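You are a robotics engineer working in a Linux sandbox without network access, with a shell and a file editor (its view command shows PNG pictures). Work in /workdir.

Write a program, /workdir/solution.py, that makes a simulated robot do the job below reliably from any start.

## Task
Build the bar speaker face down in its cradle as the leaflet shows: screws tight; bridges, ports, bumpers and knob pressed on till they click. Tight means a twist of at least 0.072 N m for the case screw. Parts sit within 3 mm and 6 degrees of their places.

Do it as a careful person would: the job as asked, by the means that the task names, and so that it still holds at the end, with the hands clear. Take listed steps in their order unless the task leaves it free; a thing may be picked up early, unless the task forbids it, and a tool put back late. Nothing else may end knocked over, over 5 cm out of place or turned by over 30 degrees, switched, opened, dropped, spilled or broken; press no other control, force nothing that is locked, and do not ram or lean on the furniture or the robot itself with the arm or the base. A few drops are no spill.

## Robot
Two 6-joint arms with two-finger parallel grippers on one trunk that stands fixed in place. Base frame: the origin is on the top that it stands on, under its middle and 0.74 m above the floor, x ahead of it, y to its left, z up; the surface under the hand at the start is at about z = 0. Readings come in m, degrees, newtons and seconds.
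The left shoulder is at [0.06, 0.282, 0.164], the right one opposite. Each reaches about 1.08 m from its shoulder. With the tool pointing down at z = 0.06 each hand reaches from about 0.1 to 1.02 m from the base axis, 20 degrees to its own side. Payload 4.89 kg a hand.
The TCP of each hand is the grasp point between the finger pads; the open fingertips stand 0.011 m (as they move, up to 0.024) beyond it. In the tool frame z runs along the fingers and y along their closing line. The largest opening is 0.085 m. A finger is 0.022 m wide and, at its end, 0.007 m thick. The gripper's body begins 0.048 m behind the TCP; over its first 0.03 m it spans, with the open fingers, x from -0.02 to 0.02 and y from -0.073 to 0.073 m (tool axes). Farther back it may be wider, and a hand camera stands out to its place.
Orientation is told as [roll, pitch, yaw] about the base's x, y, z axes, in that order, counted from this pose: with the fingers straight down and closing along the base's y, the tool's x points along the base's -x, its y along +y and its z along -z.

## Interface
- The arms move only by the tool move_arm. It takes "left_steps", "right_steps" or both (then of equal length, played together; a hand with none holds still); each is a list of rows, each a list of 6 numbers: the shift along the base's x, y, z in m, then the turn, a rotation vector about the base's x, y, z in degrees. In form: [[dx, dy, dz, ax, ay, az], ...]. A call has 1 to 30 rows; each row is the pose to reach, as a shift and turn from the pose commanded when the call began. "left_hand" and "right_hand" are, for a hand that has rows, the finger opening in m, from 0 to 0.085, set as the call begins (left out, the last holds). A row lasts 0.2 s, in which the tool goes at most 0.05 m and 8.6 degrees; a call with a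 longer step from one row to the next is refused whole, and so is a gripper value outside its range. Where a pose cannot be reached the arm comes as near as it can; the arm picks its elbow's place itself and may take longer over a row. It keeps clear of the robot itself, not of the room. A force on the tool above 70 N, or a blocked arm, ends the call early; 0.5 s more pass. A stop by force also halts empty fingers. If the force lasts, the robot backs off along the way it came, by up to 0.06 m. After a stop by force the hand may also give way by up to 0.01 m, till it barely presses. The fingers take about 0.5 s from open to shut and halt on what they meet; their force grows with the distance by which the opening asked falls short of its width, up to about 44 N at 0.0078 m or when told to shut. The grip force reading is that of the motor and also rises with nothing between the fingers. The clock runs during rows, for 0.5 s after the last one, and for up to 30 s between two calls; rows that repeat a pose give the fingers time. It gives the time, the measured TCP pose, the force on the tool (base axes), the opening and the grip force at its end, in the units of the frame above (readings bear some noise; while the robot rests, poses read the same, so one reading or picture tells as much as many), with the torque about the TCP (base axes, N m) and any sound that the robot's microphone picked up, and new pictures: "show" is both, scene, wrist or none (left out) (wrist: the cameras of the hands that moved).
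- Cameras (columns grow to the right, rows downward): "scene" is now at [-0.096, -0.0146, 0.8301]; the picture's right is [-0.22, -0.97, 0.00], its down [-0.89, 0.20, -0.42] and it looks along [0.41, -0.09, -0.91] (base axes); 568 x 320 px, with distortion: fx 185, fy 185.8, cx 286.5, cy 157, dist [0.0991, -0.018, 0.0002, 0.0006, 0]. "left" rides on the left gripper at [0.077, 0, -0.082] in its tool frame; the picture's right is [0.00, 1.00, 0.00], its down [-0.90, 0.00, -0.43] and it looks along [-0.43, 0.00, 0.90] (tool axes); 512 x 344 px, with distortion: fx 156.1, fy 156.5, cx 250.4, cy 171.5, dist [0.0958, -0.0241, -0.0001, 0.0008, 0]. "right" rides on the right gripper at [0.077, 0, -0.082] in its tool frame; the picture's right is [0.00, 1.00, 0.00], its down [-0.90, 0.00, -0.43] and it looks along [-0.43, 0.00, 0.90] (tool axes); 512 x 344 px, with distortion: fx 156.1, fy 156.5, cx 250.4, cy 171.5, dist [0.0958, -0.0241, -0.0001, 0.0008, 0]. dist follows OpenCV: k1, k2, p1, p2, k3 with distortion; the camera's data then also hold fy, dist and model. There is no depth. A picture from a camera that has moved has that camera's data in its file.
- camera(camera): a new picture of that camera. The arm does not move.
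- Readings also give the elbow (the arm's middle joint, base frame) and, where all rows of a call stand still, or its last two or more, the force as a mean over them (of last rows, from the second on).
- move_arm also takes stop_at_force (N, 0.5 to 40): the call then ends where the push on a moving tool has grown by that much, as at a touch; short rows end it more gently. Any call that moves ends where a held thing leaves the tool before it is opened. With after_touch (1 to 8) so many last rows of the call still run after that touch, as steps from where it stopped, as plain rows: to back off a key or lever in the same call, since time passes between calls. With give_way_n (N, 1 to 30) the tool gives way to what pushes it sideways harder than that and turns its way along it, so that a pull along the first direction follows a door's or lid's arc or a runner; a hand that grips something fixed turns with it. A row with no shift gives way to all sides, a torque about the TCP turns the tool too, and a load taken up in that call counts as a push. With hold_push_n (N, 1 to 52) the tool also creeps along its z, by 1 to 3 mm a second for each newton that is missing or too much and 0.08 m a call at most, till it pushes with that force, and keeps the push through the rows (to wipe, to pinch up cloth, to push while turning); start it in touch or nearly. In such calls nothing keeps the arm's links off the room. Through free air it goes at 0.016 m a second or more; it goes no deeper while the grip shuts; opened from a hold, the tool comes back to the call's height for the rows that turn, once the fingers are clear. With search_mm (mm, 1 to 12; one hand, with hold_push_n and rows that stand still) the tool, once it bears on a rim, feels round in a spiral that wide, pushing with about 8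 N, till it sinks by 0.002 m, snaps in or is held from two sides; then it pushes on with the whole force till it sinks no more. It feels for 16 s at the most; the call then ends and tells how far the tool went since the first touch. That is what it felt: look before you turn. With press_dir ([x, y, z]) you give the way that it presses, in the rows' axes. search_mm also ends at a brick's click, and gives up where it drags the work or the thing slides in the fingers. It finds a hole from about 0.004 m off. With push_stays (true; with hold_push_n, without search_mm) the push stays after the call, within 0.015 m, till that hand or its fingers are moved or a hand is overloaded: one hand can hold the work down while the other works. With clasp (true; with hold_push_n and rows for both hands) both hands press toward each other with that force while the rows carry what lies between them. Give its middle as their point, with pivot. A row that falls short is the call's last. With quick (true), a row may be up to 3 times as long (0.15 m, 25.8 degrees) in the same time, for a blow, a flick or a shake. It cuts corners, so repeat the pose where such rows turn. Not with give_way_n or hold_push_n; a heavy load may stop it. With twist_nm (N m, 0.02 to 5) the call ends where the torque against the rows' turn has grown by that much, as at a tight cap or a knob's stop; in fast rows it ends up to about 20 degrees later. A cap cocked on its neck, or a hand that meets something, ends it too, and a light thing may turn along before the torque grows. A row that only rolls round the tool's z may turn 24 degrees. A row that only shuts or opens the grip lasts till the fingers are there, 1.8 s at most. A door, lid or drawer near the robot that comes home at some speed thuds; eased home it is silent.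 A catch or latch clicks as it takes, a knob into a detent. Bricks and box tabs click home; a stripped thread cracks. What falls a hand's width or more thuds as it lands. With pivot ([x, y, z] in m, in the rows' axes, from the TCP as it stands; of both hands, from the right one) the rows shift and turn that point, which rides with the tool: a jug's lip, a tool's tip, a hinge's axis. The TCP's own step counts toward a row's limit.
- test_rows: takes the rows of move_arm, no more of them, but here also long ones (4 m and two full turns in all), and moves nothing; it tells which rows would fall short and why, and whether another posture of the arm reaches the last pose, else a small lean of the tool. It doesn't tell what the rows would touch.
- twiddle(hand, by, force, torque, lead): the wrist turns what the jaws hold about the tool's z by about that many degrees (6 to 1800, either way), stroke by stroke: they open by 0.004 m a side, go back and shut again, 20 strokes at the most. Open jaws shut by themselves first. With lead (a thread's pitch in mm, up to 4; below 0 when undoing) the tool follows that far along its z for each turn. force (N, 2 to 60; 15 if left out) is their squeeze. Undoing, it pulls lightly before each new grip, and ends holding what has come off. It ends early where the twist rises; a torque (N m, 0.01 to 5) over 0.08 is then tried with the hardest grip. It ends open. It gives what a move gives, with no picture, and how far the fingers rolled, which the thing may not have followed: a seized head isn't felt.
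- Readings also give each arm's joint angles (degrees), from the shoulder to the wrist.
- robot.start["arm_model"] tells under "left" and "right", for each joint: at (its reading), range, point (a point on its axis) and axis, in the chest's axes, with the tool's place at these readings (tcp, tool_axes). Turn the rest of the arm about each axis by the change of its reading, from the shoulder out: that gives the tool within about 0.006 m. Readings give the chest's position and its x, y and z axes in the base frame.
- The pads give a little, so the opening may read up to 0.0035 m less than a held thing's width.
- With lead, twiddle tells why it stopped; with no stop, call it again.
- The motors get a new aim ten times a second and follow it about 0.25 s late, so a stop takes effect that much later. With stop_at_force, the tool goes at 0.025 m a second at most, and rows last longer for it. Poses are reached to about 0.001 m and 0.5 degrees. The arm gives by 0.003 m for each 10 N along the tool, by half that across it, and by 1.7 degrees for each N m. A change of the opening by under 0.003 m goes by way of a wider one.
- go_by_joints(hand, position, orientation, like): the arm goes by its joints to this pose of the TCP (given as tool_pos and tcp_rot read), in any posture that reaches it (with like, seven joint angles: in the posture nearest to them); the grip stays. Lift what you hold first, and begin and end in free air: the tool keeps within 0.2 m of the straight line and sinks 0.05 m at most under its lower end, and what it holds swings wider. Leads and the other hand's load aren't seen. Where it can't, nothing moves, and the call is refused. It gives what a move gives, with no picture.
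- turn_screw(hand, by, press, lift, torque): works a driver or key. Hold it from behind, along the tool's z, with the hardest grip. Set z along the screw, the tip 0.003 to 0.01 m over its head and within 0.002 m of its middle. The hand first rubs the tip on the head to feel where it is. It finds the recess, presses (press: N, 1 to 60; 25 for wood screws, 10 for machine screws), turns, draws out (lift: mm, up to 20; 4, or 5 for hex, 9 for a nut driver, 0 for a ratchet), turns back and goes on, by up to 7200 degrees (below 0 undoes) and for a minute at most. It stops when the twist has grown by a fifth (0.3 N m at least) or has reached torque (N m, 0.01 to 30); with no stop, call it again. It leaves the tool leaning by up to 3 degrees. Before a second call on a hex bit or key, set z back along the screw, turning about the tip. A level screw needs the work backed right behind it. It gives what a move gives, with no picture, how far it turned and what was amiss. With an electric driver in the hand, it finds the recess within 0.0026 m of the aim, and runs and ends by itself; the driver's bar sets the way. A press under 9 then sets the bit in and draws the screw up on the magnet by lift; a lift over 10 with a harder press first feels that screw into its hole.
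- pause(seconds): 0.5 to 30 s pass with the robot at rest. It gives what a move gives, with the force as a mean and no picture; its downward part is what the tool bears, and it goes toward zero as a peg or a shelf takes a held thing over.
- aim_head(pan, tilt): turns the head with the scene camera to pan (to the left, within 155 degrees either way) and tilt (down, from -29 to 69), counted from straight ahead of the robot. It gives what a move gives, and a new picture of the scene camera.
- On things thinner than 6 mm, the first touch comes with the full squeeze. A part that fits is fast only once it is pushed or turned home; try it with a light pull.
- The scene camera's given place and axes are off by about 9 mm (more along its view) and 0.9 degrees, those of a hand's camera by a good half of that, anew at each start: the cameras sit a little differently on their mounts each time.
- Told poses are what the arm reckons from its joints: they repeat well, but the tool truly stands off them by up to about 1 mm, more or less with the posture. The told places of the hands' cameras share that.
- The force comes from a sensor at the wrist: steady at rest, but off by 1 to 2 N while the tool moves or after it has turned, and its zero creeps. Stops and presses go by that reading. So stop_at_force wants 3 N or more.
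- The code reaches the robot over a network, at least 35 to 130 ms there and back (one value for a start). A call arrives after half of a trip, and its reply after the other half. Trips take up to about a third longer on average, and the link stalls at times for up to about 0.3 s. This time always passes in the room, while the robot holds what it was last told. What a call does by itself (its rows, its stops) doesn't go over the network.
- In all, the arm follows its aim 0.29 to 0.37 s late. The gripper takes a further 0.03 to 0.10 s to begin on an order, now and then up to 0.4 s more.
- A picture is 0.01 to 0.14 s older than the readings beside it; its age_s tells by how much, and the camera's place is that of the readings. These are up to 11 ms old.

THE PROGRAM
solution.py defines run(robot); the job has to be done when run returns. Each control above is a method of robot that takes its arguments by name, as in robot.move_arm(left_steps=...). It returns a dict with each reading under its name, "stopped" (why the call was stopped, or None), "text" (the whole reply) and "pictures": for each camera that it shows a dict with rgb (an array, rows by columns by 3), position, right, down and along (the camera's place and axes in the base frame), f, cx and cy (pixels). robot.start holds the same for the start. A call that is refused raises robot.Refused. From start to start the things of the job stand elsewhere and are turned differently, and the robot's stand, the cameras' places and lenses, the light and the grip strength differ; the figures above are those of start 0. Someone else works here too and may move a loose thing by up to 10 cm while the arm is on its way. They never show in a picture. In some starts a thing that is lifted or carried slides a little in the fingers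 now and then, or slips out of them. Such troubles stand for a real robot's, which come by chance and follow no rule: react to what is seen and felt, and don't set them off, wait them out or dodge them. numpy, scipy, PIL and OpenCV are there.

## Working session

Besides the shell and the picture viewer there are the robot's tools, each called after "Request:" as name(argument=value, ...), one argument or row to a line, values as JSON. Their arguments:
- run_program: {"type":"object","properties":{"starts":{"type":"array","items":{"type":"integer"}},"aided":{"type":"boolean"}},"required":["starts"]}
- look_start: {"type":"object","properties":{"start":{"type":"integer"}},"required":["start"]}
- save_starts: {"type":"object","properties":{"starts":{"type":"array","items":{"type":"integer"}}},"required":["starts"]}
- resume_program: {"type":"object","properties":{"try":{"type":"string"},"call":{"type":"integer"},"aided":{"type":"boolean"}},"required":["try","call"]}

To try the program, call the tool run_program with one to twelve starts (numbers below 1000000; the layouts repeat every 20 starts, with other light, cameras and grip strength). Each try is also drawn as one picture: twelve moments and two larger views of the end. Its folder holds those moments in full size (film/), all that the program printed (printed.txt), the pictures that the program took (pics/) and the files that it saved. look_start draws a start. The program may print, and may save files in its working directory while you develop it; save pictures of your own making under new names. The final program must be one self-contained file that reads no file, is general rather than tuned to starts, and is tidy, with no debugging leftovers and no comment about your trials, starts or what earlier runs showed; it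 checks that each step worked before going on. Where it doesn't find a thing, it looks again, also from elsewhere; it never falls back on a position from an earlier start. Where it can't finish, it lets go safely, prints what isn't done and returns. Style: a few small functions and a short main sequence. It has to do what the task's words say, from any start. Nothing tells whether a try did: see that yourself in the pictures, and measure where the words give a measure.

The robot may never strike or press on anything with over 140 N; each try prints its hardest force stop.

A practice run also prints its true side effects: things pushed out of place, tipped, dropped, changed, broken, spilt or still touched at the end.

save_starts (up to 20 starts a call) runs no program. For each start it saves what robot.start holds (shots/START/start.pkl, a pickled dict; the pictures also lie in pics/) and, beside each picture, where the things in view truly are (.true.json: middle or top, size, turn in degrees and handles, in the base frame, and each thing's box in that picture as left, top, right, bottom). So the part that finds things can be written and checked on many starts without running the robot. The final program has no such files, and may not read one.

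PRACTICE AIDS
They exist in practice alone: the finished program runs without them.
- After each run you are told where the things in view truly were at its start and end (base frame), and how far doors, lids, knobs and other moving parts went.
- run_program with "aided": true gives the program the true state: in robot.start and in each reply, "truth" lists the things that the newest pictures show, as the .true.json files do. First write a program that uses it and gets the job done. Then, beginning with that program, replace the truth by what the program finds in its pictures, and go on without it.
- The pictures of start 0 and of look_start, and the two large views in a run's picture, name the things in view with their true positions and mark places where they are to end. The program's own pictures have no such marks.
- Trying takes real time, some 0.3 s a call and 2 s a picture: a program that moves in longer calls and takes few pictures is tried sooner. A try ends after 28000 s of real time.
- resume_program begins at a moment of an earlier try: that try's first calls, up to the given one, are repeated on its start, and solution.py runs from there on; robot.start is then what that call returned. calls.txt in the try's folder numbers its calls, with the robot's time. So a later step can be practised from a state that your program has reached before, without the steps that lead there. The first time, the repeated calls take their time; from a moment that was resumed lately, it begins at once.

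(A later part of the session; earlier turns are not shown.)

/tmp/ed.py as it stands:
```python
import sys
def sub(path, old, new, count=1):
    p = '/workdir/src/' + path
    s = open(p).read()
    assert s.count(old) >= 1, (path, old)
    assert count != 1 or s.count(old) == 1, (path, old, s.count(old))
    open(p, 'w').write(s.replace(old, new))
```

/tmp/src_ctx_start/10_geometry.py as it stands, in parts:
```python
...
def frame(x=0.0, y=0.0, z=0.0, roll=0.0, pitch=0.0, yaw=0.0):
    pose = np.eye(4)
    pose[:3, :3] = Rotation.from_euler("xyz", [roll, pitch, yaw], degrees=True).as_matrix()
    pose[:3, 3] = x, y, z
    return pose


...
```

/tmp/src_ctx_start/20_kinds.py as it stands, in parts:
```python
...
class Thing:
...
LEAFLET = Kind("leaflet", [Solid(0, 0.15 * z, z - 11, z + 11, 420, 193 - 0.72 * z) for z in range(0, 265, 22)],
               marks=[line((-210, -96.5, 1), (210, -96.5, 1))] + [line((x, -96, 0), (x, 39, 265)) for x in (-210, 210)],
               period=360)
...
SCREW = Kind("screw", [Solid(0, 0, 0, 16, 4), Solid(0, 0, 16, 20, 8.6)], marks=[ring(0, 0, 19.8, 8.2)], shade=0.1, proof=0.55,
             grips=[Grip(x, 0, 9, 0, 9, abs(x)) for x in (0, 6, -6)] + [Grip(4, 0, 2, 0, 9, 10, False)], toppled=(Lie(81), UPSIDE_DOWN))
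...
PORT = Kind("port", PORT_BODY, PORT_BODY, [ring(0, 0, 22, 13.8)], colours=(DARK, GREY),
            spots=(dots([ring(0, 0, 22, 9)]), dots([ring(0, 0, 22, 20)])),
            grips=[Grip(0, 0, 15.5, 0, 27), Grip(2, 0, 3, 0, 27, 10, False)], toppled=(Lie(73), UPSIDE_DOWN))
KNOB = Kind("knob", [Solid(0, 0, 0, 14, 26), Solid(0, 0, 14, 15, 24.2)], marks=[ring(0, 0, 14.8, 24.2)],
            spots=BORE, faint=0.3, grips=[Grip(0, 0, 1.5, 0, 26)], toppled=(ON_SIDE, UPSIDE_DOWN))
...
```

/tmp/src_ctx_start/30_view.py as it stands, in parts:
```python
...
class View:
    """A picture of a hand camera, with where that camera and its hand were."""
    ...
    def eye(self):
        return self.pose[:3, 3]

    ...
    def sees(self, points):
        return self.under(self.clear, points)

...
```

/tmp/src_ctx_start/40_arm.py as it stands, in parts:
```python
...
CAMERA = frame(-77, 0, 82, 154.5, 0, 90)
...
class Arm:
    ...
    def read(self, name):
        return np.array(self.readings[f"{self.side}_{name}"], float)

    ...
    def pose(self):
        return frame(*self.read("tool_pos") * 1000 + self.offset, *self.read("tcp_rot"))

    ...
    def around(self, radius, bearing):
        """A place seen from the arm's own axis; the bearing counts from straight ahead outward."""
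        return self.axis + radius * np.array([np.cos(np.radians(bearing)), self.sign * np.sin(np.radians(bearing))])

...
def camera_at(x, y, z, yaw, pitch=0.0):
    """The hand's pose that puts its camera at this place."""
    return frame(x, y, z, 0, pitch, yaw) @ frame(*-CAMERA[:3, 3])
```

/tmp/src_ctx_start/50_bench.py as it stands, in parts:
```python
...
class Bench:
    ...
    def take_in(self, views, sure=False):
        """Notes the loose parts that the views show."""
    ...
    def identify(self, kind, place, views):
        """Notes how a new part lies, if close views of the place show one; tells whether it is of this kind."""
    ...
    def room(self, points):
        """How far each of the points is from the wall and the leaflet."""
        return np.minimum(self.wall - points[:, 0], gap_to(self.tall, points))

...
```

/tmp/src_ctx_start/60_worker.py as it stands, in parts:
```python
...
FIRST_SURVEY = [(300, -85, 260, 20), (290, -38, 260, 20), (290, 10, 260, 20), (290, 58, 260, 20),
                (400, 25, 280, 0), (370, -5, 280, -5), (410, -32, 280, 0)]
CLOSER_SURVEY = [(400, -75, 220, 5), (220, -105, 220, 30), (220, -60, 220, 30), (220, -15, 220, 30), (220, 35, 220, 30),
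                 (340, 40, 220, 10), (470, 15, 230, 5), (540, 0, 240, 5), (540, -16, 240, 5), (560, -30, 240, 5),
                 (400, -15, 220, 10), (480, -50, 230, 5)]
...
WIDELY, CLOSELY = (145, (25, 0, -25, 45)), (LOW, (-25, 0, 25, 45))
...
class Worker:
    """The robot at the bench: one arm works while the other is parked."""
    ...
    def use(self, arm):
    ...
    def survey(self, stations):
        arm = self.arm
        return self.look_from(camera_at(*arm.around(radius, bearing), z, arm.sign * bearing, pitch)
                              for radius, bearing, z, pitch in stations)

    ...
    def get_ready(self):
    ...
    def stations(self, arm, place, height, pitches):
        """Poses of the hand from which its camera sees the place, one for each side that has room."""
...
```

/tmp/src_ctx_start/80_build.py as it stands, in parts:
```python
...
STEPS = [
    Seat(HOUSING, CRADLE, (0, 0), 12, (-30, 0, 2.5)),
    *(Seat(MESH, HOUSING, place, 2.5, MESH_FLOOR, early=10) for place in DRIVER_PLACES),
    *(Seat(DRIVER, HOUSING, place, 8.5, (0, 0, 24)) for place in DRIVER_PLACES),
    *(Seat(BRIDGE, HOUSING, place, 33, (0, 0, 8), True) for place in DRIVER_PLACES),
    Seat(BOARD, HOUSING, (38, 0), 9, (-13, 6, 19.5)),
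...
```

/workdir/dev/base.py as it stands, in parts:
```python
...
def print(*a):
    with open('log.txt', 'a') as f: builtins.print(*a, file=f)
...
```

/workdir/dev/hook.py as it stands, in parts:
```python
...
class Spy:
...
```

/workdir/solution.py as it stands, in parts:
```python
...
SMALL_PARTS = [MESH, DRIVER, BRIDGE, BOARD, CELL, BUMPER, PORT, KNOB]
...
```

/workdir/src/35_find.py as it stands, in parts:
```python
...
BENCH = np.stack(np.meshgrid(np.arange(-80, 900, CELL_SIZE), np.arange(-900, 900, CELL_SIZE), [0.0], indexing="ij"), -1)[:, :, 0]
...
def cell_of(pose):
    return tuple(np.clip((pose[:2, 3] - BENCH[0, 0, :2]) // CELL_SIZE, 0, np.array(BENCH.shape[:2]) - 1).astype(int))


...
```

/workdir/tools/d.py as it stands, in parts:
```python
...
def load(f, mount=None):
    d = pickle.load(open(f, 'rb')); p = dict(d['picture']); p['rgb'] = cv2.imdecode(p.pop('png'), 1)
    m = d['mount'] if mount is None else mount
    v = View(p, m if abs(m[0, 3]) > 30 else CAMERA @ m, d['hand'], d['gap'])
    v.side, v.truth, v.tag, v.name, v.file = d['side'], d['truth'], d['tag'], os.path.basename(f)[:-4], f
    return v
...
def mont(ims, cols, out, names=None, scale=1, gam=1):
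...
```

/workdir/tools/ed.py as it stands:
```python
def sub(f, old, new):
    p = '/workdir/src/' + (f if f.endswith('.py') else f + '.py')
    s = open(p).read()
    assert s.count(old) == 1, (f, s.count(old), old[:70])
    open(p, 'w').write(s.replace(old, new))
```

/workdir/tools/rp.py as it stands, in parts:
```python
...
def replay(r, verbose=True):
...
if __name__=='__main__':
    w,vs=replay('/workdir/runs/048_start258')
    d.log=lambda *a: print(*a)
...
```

```bash
cd /workdir; cat build.sh; cat dev/e12.py; ls dev; cat src/20_kinds.py | sed -n 1,200p
```

```text
#!/bin/bash
# build.sh dev/eX.py : development build;  build.sh : final build
cd /workdir
if [ -n "$1" ]; then cat src/[1-9]*.py dev/hook.py $1 > solution.py; else cat src/[1-9]*.py | grep -v '^ *log(' > solution.py; fi
python -c "import solution"; wc -l solution.py
_run = run
def run(robot):
    try: _run(Spy(robot))
    except Exception: log('CRASH', traceback.format_exc()); print('CRASH')
base.py
cal0.pkl
cal10.pkl
cal8.pkl
e1.py
e10.py
e11.py
e12.py
e13.py
e14.py
e15.py
e16.py
e17.py
e18.py
e19.py
e2.py
e20.py
e21.py
e22.py
e23.py
e24.py
e25.py
e26.py
e27.py
e28.py
e29.py
e3.py
e30.py
e31.py
e32.py
e33.py
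e4.py
e40.py
e5.py
e6.py
e7.py
e8.py
e9.py
final_v1.py
hook.py
places.pk
x0.pkl
# ---------------------------------------------------------------- the things
# Each has its origin under its middle and stands as it is built in.

MAT, GREEN, ORANGE, BLUE, WOOD, DARK, GREY, HIDDEN = range(8)

# Where the fingertips go, the hand's yaw, the width between the pads, how poor a grip it is,
# and whether the part can be built in from it.
Grip = namedtuple("Grip", "x y tip yaw width cost final", defaults=[0, True])

# How a part lies: spun about its own axis, then tipped over.
Lie = namedtuple("Lie", "tilt spin", defaults=[90])
UPRIGHT, ON_SIDE, UPSIDE_DOWN = Lie(0), Lie(90), Lie(180)


@dataclass(eq=False)
class Kind:
    name: str
    body: list
    outline: list = ()      # solids whose silhouette shows well
    marks: list = ()        # other edges that show well
    vague: list = ()        # solids around whatever spoils those edges
    spots: tuple = ()       # points that differ in colour from a second set; on a green thing they are greener
    faint: float = 0.08     # a contrast of those spots that tells nothing
    colours: tuple = (GREY,)
    proof: float = 0.95     # the score that a stray one needs, so that nothing else of its colour is taken for it
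    shade: float = 0.3      # how much brightness counts against hue at its edges
    period: int = 0         # the turn after which it looks the same; 0 if it is round
    grips: list = ()
    leans: tuple = (0, 20, 32, 45, 60, -18)     # of a hand that grips it
    spare: float = 14.0     # how much wider than it the fingers come
    squeeze: float = 7.0    # and how much narrower they are told to shut
    toppled: tuple = ()     # how else it may come to lie
    roll: float = 81.0      # by how much a hand can right it in one go

    @cached_property
    def points(self):
        return skeleton(self.body)

    @cached_property
    def size(self):
        return max(s.length for s in self.body)

    @cached_property
    def waist(self):
        """The middle of its widest part."""
        return next(np.array([0, 0, (s.bottom + s.top) / 2]) for s in self.body if s.length == self.size)

    def resting(self, place, yaw, lie):
        """Its pose with the waist over this place of what it rests on, and the top tipped toward the yaw."""
        pose = frame(pitch=lie.tilt, yaw=yaw) @ frame(*-self.waist, yaw=lie.spin)
        return frame(*place) @ raised(pose, -apply(pose, self.points)[:, 2].min())


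@dataclass(eq=False)
class Thing:
    kind: Kind
    pose: np.ndarray
    sure: bool = True       # not so a part that was only seen from afar, and dimly or at a new place

    @property
    def middle(self):
        return apply(self.pose, self.kind.waist)


def gap_to(things, points):
    """How far each of the points is from the nearest of the things."""
    gaps = [distance(t.kind.body, apply(inverse(t.pose), points)) for t in things]
    return np.min(gaps, 0) if gaps else np.full(np.shape(points)[:-1], np.inf)


def rings(places, z, diameter):
    return [ring(x, y, z, diameter) for x, y in places]


def dots(edges):
    return np.vstack(edges)[:, :3]


def cell_ribs(*rows):
    return dots([line((a, side * y, 6.5), (b, side * y, 6.5))
                 for a, b in ((-51, -47), (-13, -6)) for y in rows for side in (-1, 1)])


DRIVER_PLACES = [(-112, 0), (112, 0)]
SCREW_PLACES = corners(0, 0, 320.8, 70.4)
PORT_PLACES = [(-78, 25), (78, 25)]
BUMPER_PLACES = [(-122.4, 0), (122.4, 0)]
KNOB_PLACE = (48, -12)

CRADLE_PLATE = Solid(0, 0, 0, 11.3, 379, 124)
CRADLE_STOPS = [Solid(x, y, 11, 35, 44, 15) for x, y in corners(0, 0, 240, 106)] + [Solid(x, 0, 11, 35, 15, 44) for x in (-178, 178)]
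CRADLE_TABS = [s for side in (-1, 1) for s in (Solid(202 * side, 0, 0, 4, 26, 28), Solid(204 * side, 0, 4, 9, 11))]
CRADLE = Kind("cradle", [CRADLE_PLATE] + CRADLE_STOPS + CRADLE_TABS, [CRADLE_PLATE], vague=CRADLE_STOPS + CRADLE_TABS, period=180)

LEAFLET = Kind("leaflet", [Solid(0, 0.15 * z, z - 11, z + 11, 420, 193 - 0.72 * z) for z in range(0, 265, 22)],
               marks=[line((-210, -96.5, 1), (210, -96.5, 1))] + [line((x, -96, 0), (x, 39, 265)) for x in (-210, 210)],
               period=360)

POSTS = [Solid(x, y, 0, 43, 11) for x, y in SCREW_PLACES] + [Solid(x, 0, 0, 39, 8) for x in (-152, -72, 72, 152)]
WALLS = [s for side in (-1, 1) for s in (Solid(0, 43.7 * side, 0, 23.4, 340, 2.6), Solid(168.7 * side, 0, 0, 23.4, 2.6, 90))]
HOUSING = Kind("front housing", [Solid(0, 0, 0, 1.2, 340, 90)] + WALLS + POSTS,
               [Solid(0, 0, 0.4, 23.4, 339.7, 90)], rings(DRIVER_PLACES, 1, 47.1),
               vague=[grown(s, 1) for s in POSTS], spots=(cell_ribs(20.4), cell_ribs(12, 28)), colours=(DARK, GREY), period=360,
               grips=[grip for yaw in (0, 180) for grip in (Grip(-5, 0, 3.3, yaw, 43), Grip(0, -43.7, 8, yaw, 2.7, 25),
                                                           Grip(0, 43.7, 8, yaw, 2.7, 25))],
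               leans=(0,), spare=7, squeeze=9, toppled=(ON_SIDE, Lie(-90)))

SHELL_BOX, HUMP = Solid(0, 0, 0.4, 22.3, 339.8, 89.7), Solid(-16, 0, 22, 38, 57, 40)
SHELL_FITTINGS = [Solid(x, y, 21, top, size) for places, top, size in (
    (PORT_PLACES, 22, 19), (SCREW_PLACES, 27, 9), (BUMPER_PLACES, 27, 5), ([KNOB_PLACE], 22, 10)) for x, y in places]
SHELL = Kind("rear shell", [SHELL_BOX, HUMP], [SHELL_BOX],
             rings(PORT_PLACES, 22.1, 18.8) + rings([KNOB_PLACE], 22.1, 10.2) + rings(SCREW_PLACES, 22.1, 5.1),
             vague=[HUMP], spots=(dots(rings(PORT_PLACES, 22, 10)), dots(rings(PORT_PLACES, 22, 30))), period=360,
             grips=[Grip(-5, 0, 24.5, yaw, 40) for yaw in (0, 180)], leans=(0,), squeeze=9, toppled=(ON_SIDE, Lie(-90)))

MESH_FLOOR = (0, 0, 1.7)
MESH = Kind("mesh disc", [Solid(0, 0, 0, 6, 55)], marks=[ring(0, 0, 6, 55.4)],
            grips=[Grip(0, 0, 1, 0, 55)], leans=(0, 20, 32, 45, -18), squeeze=5.5, toppled=(UPSIDE_DOWN,), roll=100)

DRIVER = Kind("driver", [Solid(0, 0, 0, 6, 55), Solid(0, 0, 6, 22, 36), Solid(0, 0, 22, 24, 33.9)],
              marks=[ring(0, 0, 24, 33.9), ring(0, 0, 6, 55)],
              spots=(dots([ring(0, 0, 18.5, 36.5)]), dots([ring(0, 0, 24, 20)])), grips=[Grip(0, 0, 14, 0, 36)],
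              toppled=(Lie(120), UPSIDE_DOWN), roll=126)

BRIDGE = Kind("bridge", [Solid(0, 0, 0, 8, 94, 16)], marks=rectangle(0, 0, 8, 94, 16.1) + rings([(-40, 0), (40, 0)], 8, 5),
              period=180, grips=[Grip(x, 0, 1.2, 0, 16, x / 4, x == 0) for x in (0, 26, 38)], toppled=(ON_SIDE,))

BOARD_FITTINGS = [Solid(-11, 6, 1, 19.5, 18, 20), Solid(10, -12, 1, 14, 14, 14), Solid(10, -12, 14, 48, 6)]
BOARD = Kind("sound board", [Solid(0, 0, 0, 1.6, 48, 58)] + BOARD_FITTINGS,
             marks=rectangle(0, 0, 1.6, 48, 58) + [ring(10, -12, 48, 6)], vague=[grown(s, 1.5) for s in BOARD_FITTINGS[:2]],
             spots=(dots([ring(10, -12, 14, 11)]), dots([ring(-11, 6, 19.5, 10)])), colours=(GREEN,), proof=0.45, period=360,
             grips=[Grip(-13, 6, 6, yaw, 20) for yaw in (0, 180)] + [Grip(10, -12, 24, yaw, 6, 0, False) for yaw in range(0, 360, 20)],
             toppled=tuple(Lie(110, spin) for spin in range(0, 360, 90)))

CELL = Kind("cell pack", [Solid(0, 0, 0, 19, 65, 37)], [Solid(0, 0, 4, 15, 63.4, 36), Solid(0, 0, 0.5, 18.5, 57, 29)],
            vague=[Solid(x, y, 0, 19, 8) for x, y in corners(0, 0, 63, 36)], colours=(BLUE,), proof=0.6, faint=0.15, period=180,
            spots=(dots([line((-12, y, 19), (12, y, 19)) for y in (-8, -5, 5, 8)]), dots([line((x, -9, 19), (x, 9, 19)) for x in (-21, 21)])),
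            grips=[Grip(0, 0, 5, 0, 37), Grip(12, 0, 3, 0, 37, 6, False), Grip(0, 0, 3, 90, 65, 6, False)],
            toppled=(ON_SIDE, UPSIDE_DOWN))

SCREW = Kind("screw", [Solid(0, 0, 0, 16, 4), Solid(0, 0, 16, 20, 8.6)], marks=[ring(0, 0, 19.8, 8.2)], shade=0.1, proof=0.55,
             grips=[Grip(x, 0, 9, 0, 9, abs(x)) for x in (0, 6, -6)] + [Grip(4, 0, 2, 0, 9, 10, False)], toppled=(Lie(81), UPSIDE_DOWN))

BORE = dots([ring(0, 0, 0, 2.5)]), dots([ring(0, 0, 0, 10)])

BUMPER_BODY = [Solid(0, 0, 0, 6, 18.4), Solid(0, 0, 6, 11, 19.2), Solid(0, 0, 11, 12, 17)]
BUMPER = Kind("bumper", BUMPER_BODY, BUMPER_BODY, spots=BORE, faint=0.3, colours=(ORANGE,), proof=0.8,
              grips=[Grip(0, 0, 2, 0, 20)], toppled=(ON_SIDE, UPSIDE_DOWN))

PORT_BODY = [Solid(0, 0, 0, 14, 17), Solid(0, 0, 14, 22, 26.3)]
PORT = Kind("port", PORT_BODY, PORT_BODY, [ring(0, 0, 22, 13.8)], colours=(DARK, GREY),
            spots=(dots([ring(0, 0, 22, 9)]), dots([ring(0, 0, 22, 20)])),
            grips=[Grip(0, 0, 15.5, 0, 27), Grip(2, 0, 3, 0, 27, 10, False)], toppled=(Lie(73), UPSIDE_DOWN))

KNOB = Kind("knob", [Solid(0, 0, 0, 14, 26), Solid(0, 0, 14, 15, 24.2)], marks=[ring(0, 0, 14.8, 24.2)],
            spots=BORE, faint=0.3, grips=[Grip(0, 0, 1.5, 0, 26)], toppled=(ON_SIDE, UPSIDE_DOWN))

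LEDGE = Solid(-20, 0, 85, 105, 190, 58)                         # on the mast
COLLARS = [Solid(60, y, 36, 75, 204) for y in (-420, 420)]      # around the arms' feet
STAND = [Solid(-3, 0, 0, 85, 96), LEDGE, Solid(-30, 0, 100, 800, 100, 60)] + [Solid(60, y, 0, 100, 152) for y in (-420, 420)]

HALVES = [HOUSING, SHELL]
SMALL_PARTS = [MESH, DRIVER, BRIDGE, BOARD, CELL, BUMPER, PORT, KNOB]
```

```bash
cd /workdir; cat dev/hook.py; cat > dev/e41.py <<'E'
def run(robot):
    w = Worker(Spy(robot)); w.get_ready()
    for t in w.bench.loose: print(t.kind.name, t.pose[:2, 3].round(), t.sure)
    for arm in w.arms[::-1]:
        w.use(arm); w.survey(CLOSER_SURVEY)
    w.use(None)
E
./build.sh dev/e41.py
```

```text
# ======================= development only =======================
import pickle, builtins, time, traceback, sys
_T = dict(n=0, calls=0, t=0.0, truth=[], tag='')
def log(*a):
    with open('log.txt', 'a') as f: builtins.print('[%d %.0fs]' % (_T['calls'], _T['t']), *[round(float(x), 2) if isinstance(x, float) else x for x in a], file=f)
np.set_printoptions(precision=2, suppress=True, linewidth=200, legacy='1.25')
class Spy:
    def __init__(s, robot):
        s._r = robot; s.start = robot.start; s.Refused = robot.Refused
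        s.last = dict(robot.start)
    def __getattr__(s, name):
        f = getattr(s._r, name)
        def call(**kw):
            r = f(**kw)
            _T['calls'] += 1; _T['t'] = r.get('t', _T['t'])
            if name == 'camera' and r.get('truth'): _T['truth'] = r['truth']
            if name == 'camera': _T['pic'] = r['pictures'][kw['camera']]
            side = 'left' if ('left_steps' in kw or kw.get('hand') == 'left' or kw.get('camera') == 'left') else 'right'
            if name == 'pause': side = _T.get('side', side)
            _T['side'] = side
            o = 'left' if side == 'right' else 'right'
            txt = '|'.join(l for l in r['text'].split('\n') if not l.startswith((o + '_', 'chest', 'head', 't:', side + '_elbow', side + '_joint', side + ' joints', o + ' joints')))
            for a, b in [(side + '_', ''), ('tool_pos: ', ''), ('tcp_rot: ', ''), ('wrist_force: ', 'F'), ('moment: ', 'M'), ('finger_gap: ', 'gap'), ('grasp_force: ', 'G'), (', ', ','), ("the force on the tool changed by as much as was asked; the commanded pose now lies on the row's line,as far along as the tool got", 'TOUCH')]: txt = txt.replace(a, b)
            fr = sys._getframe(1); names = []
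            while fr and len(names) < 5: names.append(fr.f_code.co_name); fr = fr.f_back
            names = [n for n in names if n not in ('play', 'follow', 'move', 'wrapped', '_look')][:2]
            with open('calls.log', 'a') as g:
                builtins.print(_T['calls'], '%.1f' % _T['t'], side[0], name.replace('move_arm', ''), '<'.join(names), {k.replace(side + '_', ''): (len(v) if k.endswith('steps') else (round(v, 4) if isinstance(v, float) else v)) for k, v in kw.items() if k != 'camera'} or '', txt, file=g)
            return r
        return call
_look0 = Arm.look
def _look(self):
    v = _look0(self)
    v.name = 'v%04d' % _T['calls']
    d = dict(_T['pic']); d['png'] = cv2.imencode('.png', d.pop('rgb'))[1]
    pickle.dump(dict(picture=d, mount=self.mount, hand=v.hand, gap=v.gap, side=self.side, truth=_T['truth'], tag=_T['tag'] or sys._getframe(1).f_code.co_name), open(v.name + '.pkl', 'wb'))
    return v
Arm.look = _look
_KINDS = {k.name: k for k in [CRADLE, LEAFLET, SCREW] + HALVES + SMALL_PARTS}
_insist = insist
def insist(worker, step, seat, *a):
    b = worker.bench; pk = lambda ts: [(t.kind.name, t.pose) for t in ts if t.sure]
    pickle.dump(dict(built=pk(b.built), loose=pk(b.loose), tall=pk(b.tall), wall=b.wall, homes={k.name: p for k, p in b.homes.items()}, on_mat=np.packbits(b.on_mat), bare=np.packbits(b.bare), arm=worker.arm.side,
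        arms=[(x.mount, x.offset) for x in worker.arms], step=[i for i, s in enumerate(_STEPS) if s is seat][0], fn=step.__name__), open('state_%d.pk' % _T['calls'], 'wb'))
    return _insist(worker, step, seat, *a)
_STEPS = list(STEPS)
def restore(worker, path):
    d = pickle.load(open(path, 'rb')); b = worker.bench; up = lambda ts: [Thing(_KINDS[n], p) for n, p in ts]
    b.built, b.loose, b.tall, b.wall = up(d['built']), up(d['loose']), up(d['tall']), d['wall']
    b.on_mat, b.bare = (np.unpackbits(d[k])[:b.bare.size].reshape(b.bare.shape) > 0 for k in ('on_mat', 'bare'))
    for x, (m, o) in zip(worker.arms, d['arms']): x.mount, x.offset = m, o
    b.homes = {_KINDS[n]: p for n, p in d.get("homes", {}).items()}
    worker.arm = [x for x in worker.arms if x.side == d['arm']][0]
    _T['calls'] = int(path.split('_')[-1][:-3])
    return d
_identify = Bench.identify
def identify(b, kind, place, views):
    pk = lambda ts: [(t.kind.name, t.pose) for t in ts if t.sure]
    pickle.dump(dict(known=pk(b.known), kind=kind.name, place=place, views=[v.name for v in views]), open('ident_%d.pk' % _T['calls'], 'wb'))
    near = [t for t in _T['truth'] if 'centre' in t and np.linalg.norm(np.array(t['centre']) * 1000 - place) < 30]
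    if near: log('TRUE', [(t['name'], (np.array(t['centre']) * 1000).round(), t['tilt']) for t in near])
    return _identify(b, kind, place, views)
Bench.identify = identify
1914 solution.py
```

Request:
run_program(
  starts=[258],
)

```text
start 258: the program ran to its end; ended at 224 s after 163 calls; force stops 0; side effects: none; picture: runs/049_start258/film.png
truly, at the start (base frame, m): front housing middle [0.436, -0.088, 0.022], turned -91.0 degrees; steel mesh disc middle [0.094, 0.149, 0.003], turned 112.0 degrees; bar driver middle [0.15, 0.016, 0.012], turned 10.0 degrees; steel mesh disc middle [0.109, 0.237, 0.003], turned -89.0 degrees; blue cell pack middle [0.389, 0.389, 0.01], turned -107.0 degrees; sound board middle [0.41, 0.251, 0.024], turned -72.0 degrees; rear shell middle [0.369, -0.374, 0.019], turned 7.0 degrees; driver bridge middle [0.314, 0.223, 0.004], turned -60.0 degrees; driver bridge middle [0.567, 0.252, 0.004], turned -22.0 degrees; bass port middle [0.652, 0.243, 0.011], turned 32.0 degrees; rubber bumper middle [0.476, 0.221, 0.006], turned 50.0 degrees; ribbed knob middle [0.424, 0.153, 0.008], turned -76.0 degrees; leaflet middle [0.618, -0.052, 0.133], turned -88.0 degrees
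truly, at the end (base frame, m): front housing middle [0.436, -0.088, 0.022], turned -91.0 degrees; steel mesh disc middle [0.094, 0.149, 0.003], turned 112.0 degrees; bar driver middle [0.15, 0.016, 0.012], turned 10.0 degrees; steel mesh disc middle [0.109, 0.237, 0.003], turned -89.0 degrees; bar driver middle [0.221, 0.417, 0.012], turned -136.0 degrees; blue cell pack middle [0.389, 0.389, 0.01], turned -107.0 degrees; sound board middle [0.41, 0.251, 0.024], turned -72.0 degrees; rear shell middle [0.369, -0.374, 0.019], turned 7.0 degrees; driver bridge middle [0.314, 0.223, 0.004], turned -60.0 degrees; driver bridge middle [0.567, 0.252, 0.004], turned -22.0 degrees; case screw middle [0.194, -0.567, 0.01], turned -18.0 degrees; case screw middle [0.192, -0.275, 0.01], turned -173.0 degrees; case screw middle [0.146, -0.087, 0.01], turned 4.0 degrees; case screw middle [0.088, -0.254, 0.01], turned -97.0 degrees; bass port middle [0.141, 0.316, 0.011], turned 124.0 degrees; bass port middle [0.652, 0.243, 0.011], turned 32.0 degrees
front housing [436. -89.] True
rear shell [ 369. -375.] True
sound board [411. 250.] True
port [142. 314.] True
driver [151.  15.] True
cell pack [390. 388.] True
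driver [222. 416.] True
bumper [477. 221.] True
bridge [314. 223.] True
bridge [567. 251.] True
bumper [293. 300.] True
knob [424. 152.] True
mesh disc [ 95. 148.] False
mesh disc [110. 236.] False
screw [ 194. -567.] True
screw [147. -89.] True
screw [ 192. -276.] True
screw [  88. -255.] True
screw [654. 246.] False
```

```bash
cd /workdir/tools; cat > t.py <<'E'
from rp import *
w,vs=replay('/workdir/runs/048_start258',False)
d.log=lambda *a: print(*a)
b=w.bench
for s in STEPS[:-2]:
    host=next(t for t in b.built if t.kind is s.host); b.built.append(Thing(s.kind,host.pose@frame(*s.place,s.z)))
b.loose=[t for t in b.loose if t.kind is KNOB]+[Thing(SCREW,frame(654,246))]
for sv,cl in ((range(88,96),[range(96,99),range(99,102)]),(range(112,118),[range(118,121),range(121,124)])):
    views=[vs[i] for i in sv]; b.take_in(views)
    print([(t.kind.name,t.pose[:2,3].round(),t.sure) for t in b.loose])
    leads=b.leads(PORT,views,views[-1].hand[:3,3],np.inf); print(leads)
    for place,k in zip(leads,cl):
        print(b.identify(PORT,place,[vs[i] for i in k]), [p[:3,3].round() for p in w.stations(w.arms[1],place,*CLOSELY)],[vs[i].hand[:3,3].round() for i in k])
E
python t.py
cat > cov.py <<'E'
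from d import *
run=sys.argv[1]
vs=views(run); print([(v.name,v.side[0],v.tag,v.eye.round()) for v in vs if v.eye[2]>215 and v.tag!='calibrate'][-22:])
def cover(vs):
    n=np.zeros(BENCH.shape[:2])
    for v in vs:
        ok=np.all([v.sees(BENCH+(dx,dy,z)) for dx in (-16,16) for dy in (-16,16) for z in (0,22)],0)
        n+=ok&(np.linalg.norm(BENCH-v.eye,axis=-1)<480)
    return n
first=[v for v in vs if v.eye[2]>245 and int(v.name[1:])<118]; closer=[v for v in vs if int(v.name[1:])>=112]
ims=[]
for group in (first,closer):
    n=cover(group); im=np.array([(200,0,0),(230,160,0),(160,200,0),(0,160,0),(0,110,0)])[np.minimum(n,4).astype(int)]
    im[(BENCH[...,0]%100==0)|(BENCH[...,1]%100==0)]//=2; im[BENCH[...,0]==740]=255
    ims.append(im[::-1,::-1])
mont(ims,1,'a',scale=2)
E
python cov.py 049_start258
```

```text
[('knob', array([424., 153.]), np.True_), ('screw', array([654., 246.]), True)]
[array([648.84, 245.09,   9.09])]
identify port  [649. 245.   9.] 3 score 0.65 [652.  242.4  18. ] tilt 0
False [array([642., 207., 100.]), array([706., 285., 100.]), array([661., 314., 100.])] [array([644., 207.,  99.]), array([708., 286.,  99.]), array([662., 314.,  99.])]
[('knob', array([424., 153.]), np.True_), ('screw', array([654., 246.]), True)]
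[array([648.87, 250.09,  13.04])]
identify port  [649. 250.  13.] 3 score 0.64 [651.9 242.3  18. ] tilt 0
False [array([643., 210., 100.]), array([708., 289., 100.]), array([663., 319., 100.])] [array([643., 208.,  99.]), array([707., 286.,  99.]), array([663., 315.,  99.])]
[('v0063', 'l', 'look_from', array([280.,  -0., 330.])), ('v0066', 'l', 'look_from', array([286., -84., 250.])), ('v0072', 'l', 'look_from', array([350.,  98., 232.])), ('v0075', 'l', 'look_from', array([242.,  97., 232.])), ('v0078', 'l', 'look_from', array([242., -12., 232.])), ('v0081', 'l', 'look_from', array([322., -30., 232.])), ('v0093', 'l', 'look_from', array([287., 243., 263.])), ('v0096', 'l', 'look_from', array([344., 472., 262.])), ('v0099', 'l', 'look_from', array([212., 663., 262.])), ('v0102', 'l', 'look_from', array([420., 588., 282.])), ('v0105', 'l', 'look_from', array([425., 389., 280.])), ('v0108', 'l', 'look_from', array([405., 204., 282.])), ('v0111', 'l', 'look_from', array([163.,  37., 222.])), ('v0114', 'l', 'look_from', array([170., 231., 223.])), ('v0117', 'l', 'look_from', array([272., 365., 223.])), ('v0120', 'l', 'look_from', array([238., 546., 223.])), ('v0123', 'l', 'look_from', array([317., 637., 222.])), ('v0126', 'l', 'look_from', array([511., 541., 232.])), ('v0129', 'l', 'look_from', array([443., 318., 222.])), ('v0132', 'l', 'look_from', array([368.,  56., 232.])), ('v0154', 'r', 'look_from', array([ 515., -540.,  219.])), ('v0160', 'r', 'look_from', array([368., -50., 220.]))]
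```

View /workdir/v/a.png

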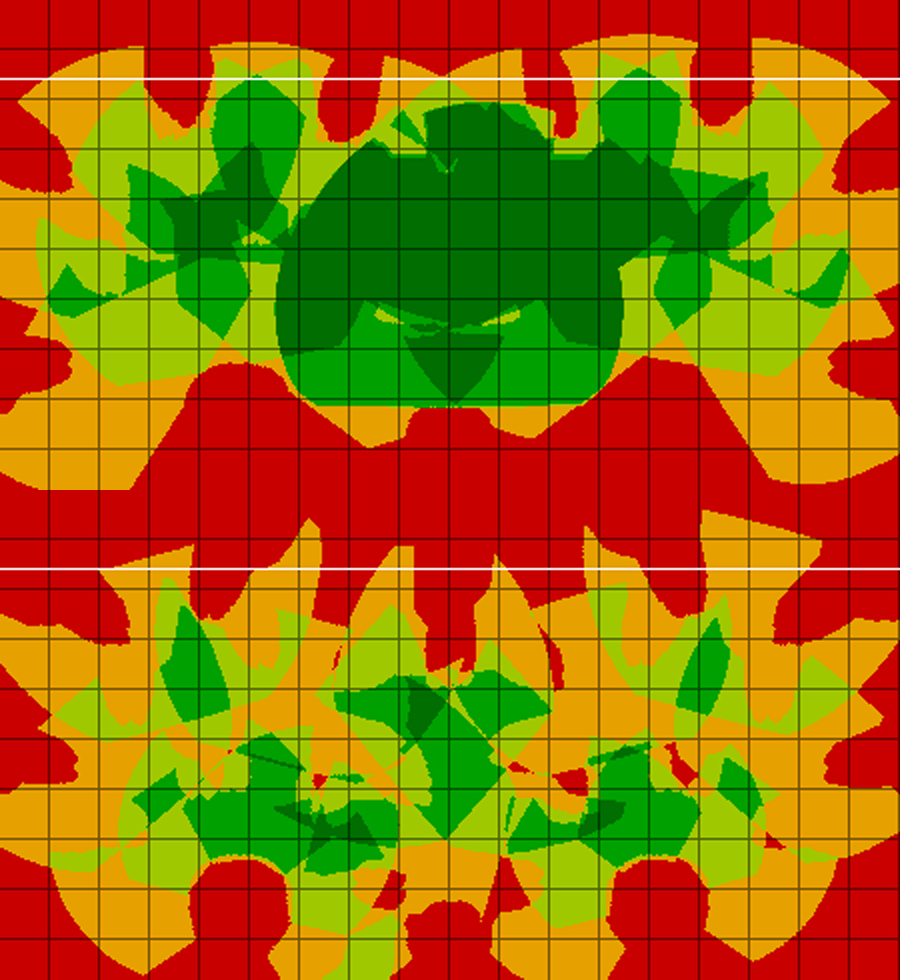

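```bash
cd /workdir/tools; cat > cov2.py <<'E'
from d import *
import json
base=views('049_start258')[0]
class R: start={}
w=Worker(R)
def fake(pose):
    v=View(dict(rgb=base.rgb,f=base.focus[0],fy=base.focus[1],cx=base.centre[0],cy=base.centre[1],dist=base.distortion),CAMERA,pose,85); return v
def cover(vs):
    n=np.zeros(BENCH.shape[:2])
    for v in vs:
        ok=np.all([v.sees(BENCH+(dx,dy,z)) for dx in (-16,16) for dy in (-16,16) for z in (0,22)],0)
        n+=ok&(np.linalg.norm(BENCH-v.eye,axis=-1)<450)
    return n
def sv(st): return [fake(camera_at(*a.around(r,b),z,a.sign*b,p)) for a in w.arms for r,b,z,p in st]
P=pickle.load(open('/workdir/dev/places.pk','rb')); print(type(P), list(P.items())[:1] if isinstance(P,dict) else P[:3])
pts=set()
for f in glob.glob('/workdir/runs/0[2-4]*/state_*.pk'):
    s=pickle.load(open(f,'rb'))
    if s['step']==0:
        st=int(f.split('start')[1].split('/')[0])%20
        pts|={(st,n,int(round(p[0,3]/5)*5),int(round(p[1,3]/5)*5),int(s['wall'])) for n,p in s['loose']}
print(sorted({(p[0],p[4]) for p in pts})); print(sorted(p for p in pts if p[2]>585))
extra=[fake(camera_at(280,0,330,0,15)),fake(camera_at(280,-40,250,0,-20))]
F=FIRST_SURVEY[1:]; C=[s for s in CLOSER_SURVEY if s[0]<500 and s[1]>-100]
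ims=[]
for group in (sv(F)+extra,sv(F+[(400,-18,250,-20)])+extra,sv(C),sv(C+[(430,-26,220,-20),(410,-8,220,-20),(420,14,220,-20)])):
    n=cover(group); im=np.array([(200,0,0),(230,160,0),(160,200,0),(0,160,0),(0,110,0)])[np.minimum(n,4).astype(int)]
    im[(BENCH[...,0]%100==0)|(BENCH[...,1]%100==0)]//=2
    for p in pts: c=cell_of(frame(p[2],p[3])); im[c[0]:c[0]+2,c[1]:c[1]+2]=255
    ims.append(im[::-1,::-1])
mont(ims,2,'a',scale=1.5)
E
python cov2.py | cut -c1-1500
```

```text
<class 'list'> [('034_start140', [('mesh disc', array([181., -80.,   3.]), 0, -77.0, 10), ('driver', array([211., 206.,  12.]), 0, 142.0, 10), ('mesh disc', array([ 36., 235.,   3.]), 0, 91.0, 10), ('driver', array([120.,  16.,  12.]), 0, 86.0, 10), ('cell pack', array([461., 122.,  10.]), 0, -80.0, 10), ('sound board', array([351., 448.,  24.]), 0, -8.0, 10), ('bridge', array([288., 344.,   4.]), 0, 59.0, 10), ('bridge', array([584., 211.,   4.]), 0, -16.0, 10), ('screw', array([ 132., -192.,   10.]), 0, 4.0, 10), ('screw', array([ 232., -308.,   10.]), 0, 172.0, 10), ('screw', array([ 193., -300.,   10.]), 0, -170.0, 10), ('port', array([161.,  93.,  11.]), 0, 3.0, 10), ('bumper', array([505., 244.,   6.]), 0, 114.0, 10), ('port', array([310., 165.,  11.]), 0, 58.0, 10), ('bumper', array([381., 138.,   6.]), 0, 153.0, 13), ('knob', array([404., 338.,   8.]), 0, 106.0, 13), ('screw', array([ 155., -582.,   10.]), 0, 60.0, 23), ('mesh disc', array([399., 228.,   3.]), 0, -150.0, 213), ('bridge', array([289., 223.,   4.]), 0, 72.0, 338), ('cell pack', array([ 395., -188.,   10.]), 0, -153.0, 875), ('cell pack', array([ 425., -227.,   10.]), 0, 179.0, 924)]), ('034_start150', [('mesh disc', array([211., 286.,   3.]), 0, -96.0, 10), ('driver', array([571., 361.,  12.]), 0, -122.0, 10), ('mesh disc',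 array([225., 528.,   3.]), 0, -68.0, 10), ('driver', array([131.,  78.,  12.]), 0, 51.0, 10), ('cell pack', array([443., 227.,  10.]), 0, -9.0, 10), ('sound board', array([526., 513.
[(0, 740), (0, 744), (1, 740), (1, 744), (2, 692), (3, 740), (3, 744), (4, 740), (4, 896), (5, 740), (5, 744), (6, 692), (7, 740), (7, 744), (8, 740), (8, 744), (9, 740), (9, 744), (10, 740), (10, 744), (11, 740), (11, 744), (12, 740), (12, 744), (13, 740), (13, 744), (14, 740), (14, 744), (15, 740), (15, 744), (16, 740), (17, 740), (17, 744), (18, 740), (19, 740), (19, 744)]
[(1, 'driver', 655, 245, 740), (1, 'driver', 655, 245, 744), (1, 'driver', 655, 250, 740), (1, 'driver', 655, 250, 744), (2, 'bridge', 630, 150, 692), (4, 'screw', 670, 35, 896), (8, 'knob', 620, 410, 740), (8, 'knob', 620, 410, 744), (9, 'bridge', 590, 355, 744), (12, 'bridge', 595, 400, 740), (12, 'bridge', 595, 400, 744), (12, 'driver', 665, 500, 740), (12, 'driver', 665, 500, 744), (12, 'knob', 685, 370, 740), (12, 'knob', 685, 370, 744), (13, 'bridge', 635, 355, 744), (13, 'bridge', 635, 360, 740), (13, 'bridge', 635, 360, 744), (13, 'knob', 650, 245, 740), (13, 'knob', 650, 245, 744), (16, 'bridge', 610, 320, 740), (16, 'bridge', 610, 325, 740), (17, 'bumper', 630, 265, 740), (17, 'bumper', 635, 265, 740), (17, 'bumper', 635, 265, 744), (18, 'port', 650, 240, 740), (18, 'screw', 650, 245, 740)]
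```

View /workdir/v/a.png

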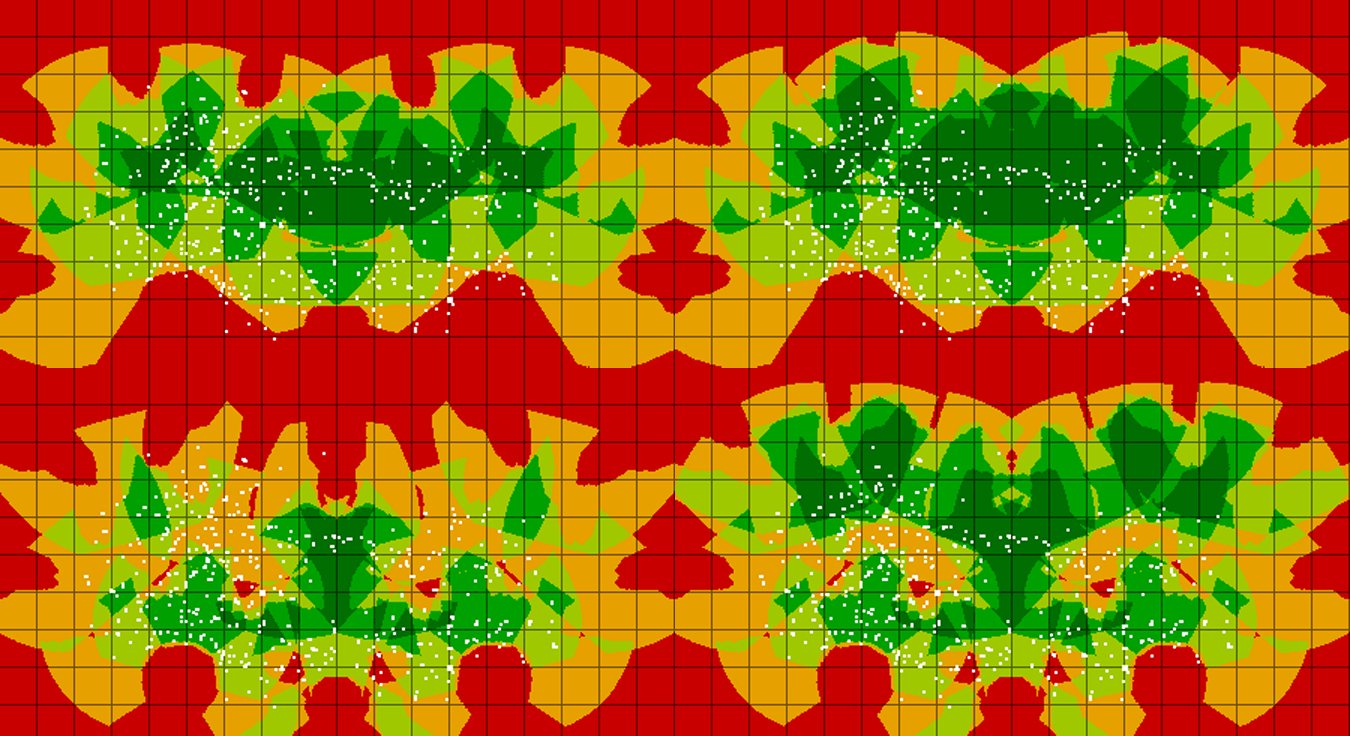

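```bash
cd /workdir/tools; cat > cov3.py <<'E'
exec(open('cov2.py').read().split('P=pickle')[0])
S={}
for f in sorted(glob.glob('/workdir/runs/0[3-4]*/state_*.pk')):
    s=pickle.load(open(f,'rb'))
    if s['step']==0 and s['tall']: S[int(f.split('start')[1].split('/')[0])%20]=s
print(len(S),[(k,s['tall'][0][1][:2,3].round().tolist()) for k,s in sorted(S.items())])
F=FIRST_SURVEY[1:]; strip=(BENCH[...,0]>560)&(BENCH[...,0]<700)&(BENCH[...,1]>130)&(BENCH[...,1]<600)
n0=cover(sv(F))
print('base',np.mean(n0[strip]>0),np.mean(n0[strip]>1))
for st in FIRST_SURVEY[-2:]+[(400,-18,250,-20),(360,-16,240,-20),(360,-20,250,-20),(370,-22,260,-20),(350,-20,240,-25),(380,-20,270,-15),(380,-24,260,-15),(430,-26,220,-20),(410,-8,220,-20),(420,14,220,-20),(390,-26,220,-20)]:
    rooms=[]
    for s in S.values():
        w.bench.tall=[Thing(LEAFLET,s['tall'][0][1])]; w.bench.wall=s['wall']
        for a in w.arms:
            r,b,z,p=st; rooms.append(w.room(a,camera_at(*a.around(r,b),z,a.sign*b,p)))
    n=n0+cover(sv([st]))
    print(st,np.sort(rooms)[:4].round(),'%.2f %.2f'%(np.mean(n[strip]>0),np.mean(n[strip]>1)),[int(n[cell_of(frame(*p))]) for p in ((652,243),(630,150),(632,265),(665,500))])
E
python cov3.py
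```

```text
20 [(0, [626.0, -88.0]), (1, [631.0, -91.0]), (2, [571.0, -140.0]), (3, [631.0, 20.0]), (4, [617.0, 55.0]), (5, [631.0, -31.0]), (6, [582.0, -133.0]), (7, [631.0, 120.0]), (8, [622.0, 124.0]), (9, [631.0, 69.0]), (10, [618.0, 26.0]), (11, [631.0, 20.0]), (12, [603.0, 113.0]), (13, [632.0, -30.0]), (14, [610.0, 119.0]), (15, [615.0, -47.0]), (16, [617.0, 23.0]), (17, [624.0, 16.0]), (18, [620.0, -51.0]), (19, [605.0, 9.0])]
base 0.8021618903971846 0.6907993966817496
(370, -5, 280, -5) [30. 42. 53. 63.] 0.80 0.75 [0, 3, 1, 0]
(410, -32, 280, 0) [37. 44. 61. 61.] 0.80 0.72 [0, 3, 2, 0]
(400, -18, 250, -20) [ 2.  9. 26. 31.] 0.99 0.77 [1, 3, 2, 1]
(360, -16, 240, -20) [17. 32. 43. 53.] 1.00 0.80 [1, 3, 2, 1]
(360, -20, 250, -20) [26. 39. 50. 56.] 0.98 0.77 [1, 3, 2, 1]
(370, -22, 260, -20) [29. 37. 56. 58.] 0.96 0.76 [1, 3, 2, 1]
(350, -20, 240, -25) [28. 45. 55. 61.] 0.98 0.77 [1, 3, 2, 1]
(380, -20, 270, -15) [20. 35. 47. 53.] 0.97 0.78 [1, 3, 2, 1]
(380, -24, 260, -15) [26. 35. 49. 50.] 0.95 0.76 [1, 3, 2, 1]
(430, -26, 220, -20) [-10.  -4.  13.  13.] 0.93 0.73 [1, 3, 2, 0]
(410, -8, 220, -20) [-10.  -4.  11.  18.] 1.00 0.80 [1, 3, 2, 1]
(420, 14, 220, -20) [ 75.  89. 101. 101.] 0.88 0.77 [0, 2, 1, 1]
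(390, -26, 220, -20) [12. 19. 38. 38.] 0.93 0.73 [1, 3, 2, 0]
```

```bash
cd /workdir/tools; cat > t.py <<'E'
from d import *
n=0
for f in sorted(glob.glob('/workdir/runs/0[2-4]*/state_*.pk')):
    s=pickle.load(open(f,'rb'))
    if s['step']==0:
        n+=1
        from collections import Counter
        c=Counter(k for k,p in s['loose']); need=Counter(x.kind.name for x in STEPS)
        if s['wall']>750 or c-need: print(f[14:],s['wall'],dict(c-need),'missing',dict(need-c))
print(n)
E
python t.py
```

```text
021_start2/state_100.pk 692.0 {'screw': 1} missing {}
021_start7/state_111.pk 740.0 {'screw': 2} missing {}
025_start103/state_111.pk 740.0 {'screw': 3} missing {}
025_start104/state_111.pk 896.0 {'screw': 2} missing {'port': 1, 'knob': 1}
025_start106/state_100.pk 692.0 {'screw': 2} missing {}
025_start107/state_111.pk 744.0 {'screw': 1} missing {}
025_start108/state_111.pk 740.0 {'screw': 1} missing {}
025_start109/state_111.pk 744.0 {'screw': 1} missing {}
026_start111/state_111.pk 744.0 {'driver': 1, 'knob': 1} missing {'screw': 1}
026_start112/state_111.pk 740.0 {'screw': 1} missing {'driver': 1}
029_start117/state_170.pk 740.0 {'driver': 1, 'screw': 2} missing {'mesh disc': 2}
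030_start131/state_111.pk 744.0 {'driver': 1} missing {'bridge': 1, 'screw': 1}
030_start133/state_113.pk 740.0 {'driver': 1} missing {}
030_start134/state_111.pk 740.0 {'screw': 1} missing {}
030_start135/state_113.pk 740.0 {'screw': 1} missing {}
030_start136/state_111.pk 740.0 {'screw': 4} missing {'port': 1}
030_start137/state_111.pk 740.0 {'screw': 1} missing {}
030_start138/state_115.pk 740.0 {'screw': 1} missing {}
030_start139/state_111.pk 744.0 {'driver': 1} missing {'bumper': 1}
034_start157/state_105.pk 740.0 {'driver': 1} missing {'mesh disc': 2}
034_start158/state_106.pk 740.0 {'screw': 1} missing {'mesh disc': 2, 'port': 1}
038_start169/state_105.pk 740.0 {'screw': 1} missing {'sound board': 1}
038_start177/state_105.pk 740.0 {'driver': 1} missing {'mesh disc': 2}
044_start229/state_107.pk 740.0 {'screw': 1} missing {'sound board': 1}
044_start237/state_107.pk 744.0 {'screw': 1} missing {'mesh disc': 2}
85
```

```bash
cd /workdir/tools; cat ed.py; cat > p.py <<'E'
from ed import sub
sub('60_worker','''                (400, 25, 280, 0), (370, -5, 280, -5), (410, -32, 280, 0)]''','''                (400, 25, 280, 0), (370, -5, 280, -5), (350, -20, 240, -25), (410, -32, 280, 0)]''')
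sub('60_worker','''                 (340, 40, 220, 10), (470, 15, 230, 5), (540, 0, 240, 5), (540, -16, 240, 5), (560, -30, 240, 5),
                 (400, -15, 220, 10), (480, -50, 230, 5)]''','''                 (340, 40, 220, 10), (470, 15, 230, 5), (420, 10, 220, -20), (540, 0, 240, 5), (540, -16, 240, 5),
                 (560, -30, 240, 5), (390, -8, 220, -20), (400, -15, 220, 10), (480, -50, 230, 5)]''')
sub('50_bench','''    def leads(self, kind''','''    def doubt(self, kinds):
        """What is noted as a loose part of one of these kinds may be another part."""
        for thing in self.loose:
            thing.sure = thing.sure and thing.kind not in kinds

    def leads(self, kind''')
sub('60_worker','''        while not (things := [t for t in self.bench.loose if t.kind is kind and t.sure]):
            if not surveys:
''','''        self.bench.doubt({t.kind for t in self.bench.built} - {kind})       # none of these is left
        while not (things := [t for t in self.bench.loose if t.kind is kind and t.sure]):
            if not surveys:
                self.bench.doubt(SMALL_PARTS + [SCREW])
''')
E
python p.py; cd ..; ./build.sh; diff solution.py dev/final_v1.py
```

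```text
def sub(f, old, new):
    p = '/workdir/src/' + (f if f.endswith('.py') else f + '.py')
    s = open(p).read()
    assert s.count(old) == 1, (f, s.count(old), old[:70])
    open(p, 'w').write(s.replace(old, new))
1825 solution.py
1107,1111d1106
<     def doubt(self, kinds):
<         """What is noted as a loose part of one of these kinds may be another part."""
<         for thing in self.loose:
<             thing.sure = thing.sure and thing.kind not in kinds
< 
1166c1161
<                 (400, 25, 280, 0), (370, -5, 280, -5), (350, -20, 240, -25), (410, -32, 280, 0)]
---
>                 (400, 25, 280, 0), (370, -5, 280, -5), (410, -32, 280, 0)]
1168,1169c1163,1164
<                  (340, 40, 220, 10), (470, 15, 230, 5), (420, 10, 220, -20), (540, 0, 240, 5), (540, -16, 240, 5),
<                  (560, -30, 240, 5), (390, -8, 220, -20), (400, -15, 220, 10), (480, -50, 230, 5)]
---
>                  (340, 40, 220, 10), (470, 15, 230, 5), (540, 0, 240, 5), (540, -16, 240, 5), (560, -30, 240, 5),
>                  (400, -15, 220, 10), (480, -50, 230, 5)]
1341d1335
<         self.bench.doubt({t.kind for t in self.bench.built} - {kind})       # none of these is left
1344d1337
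<                 self.bench.doubt(SMALL_PARTS + [SCREW])
```

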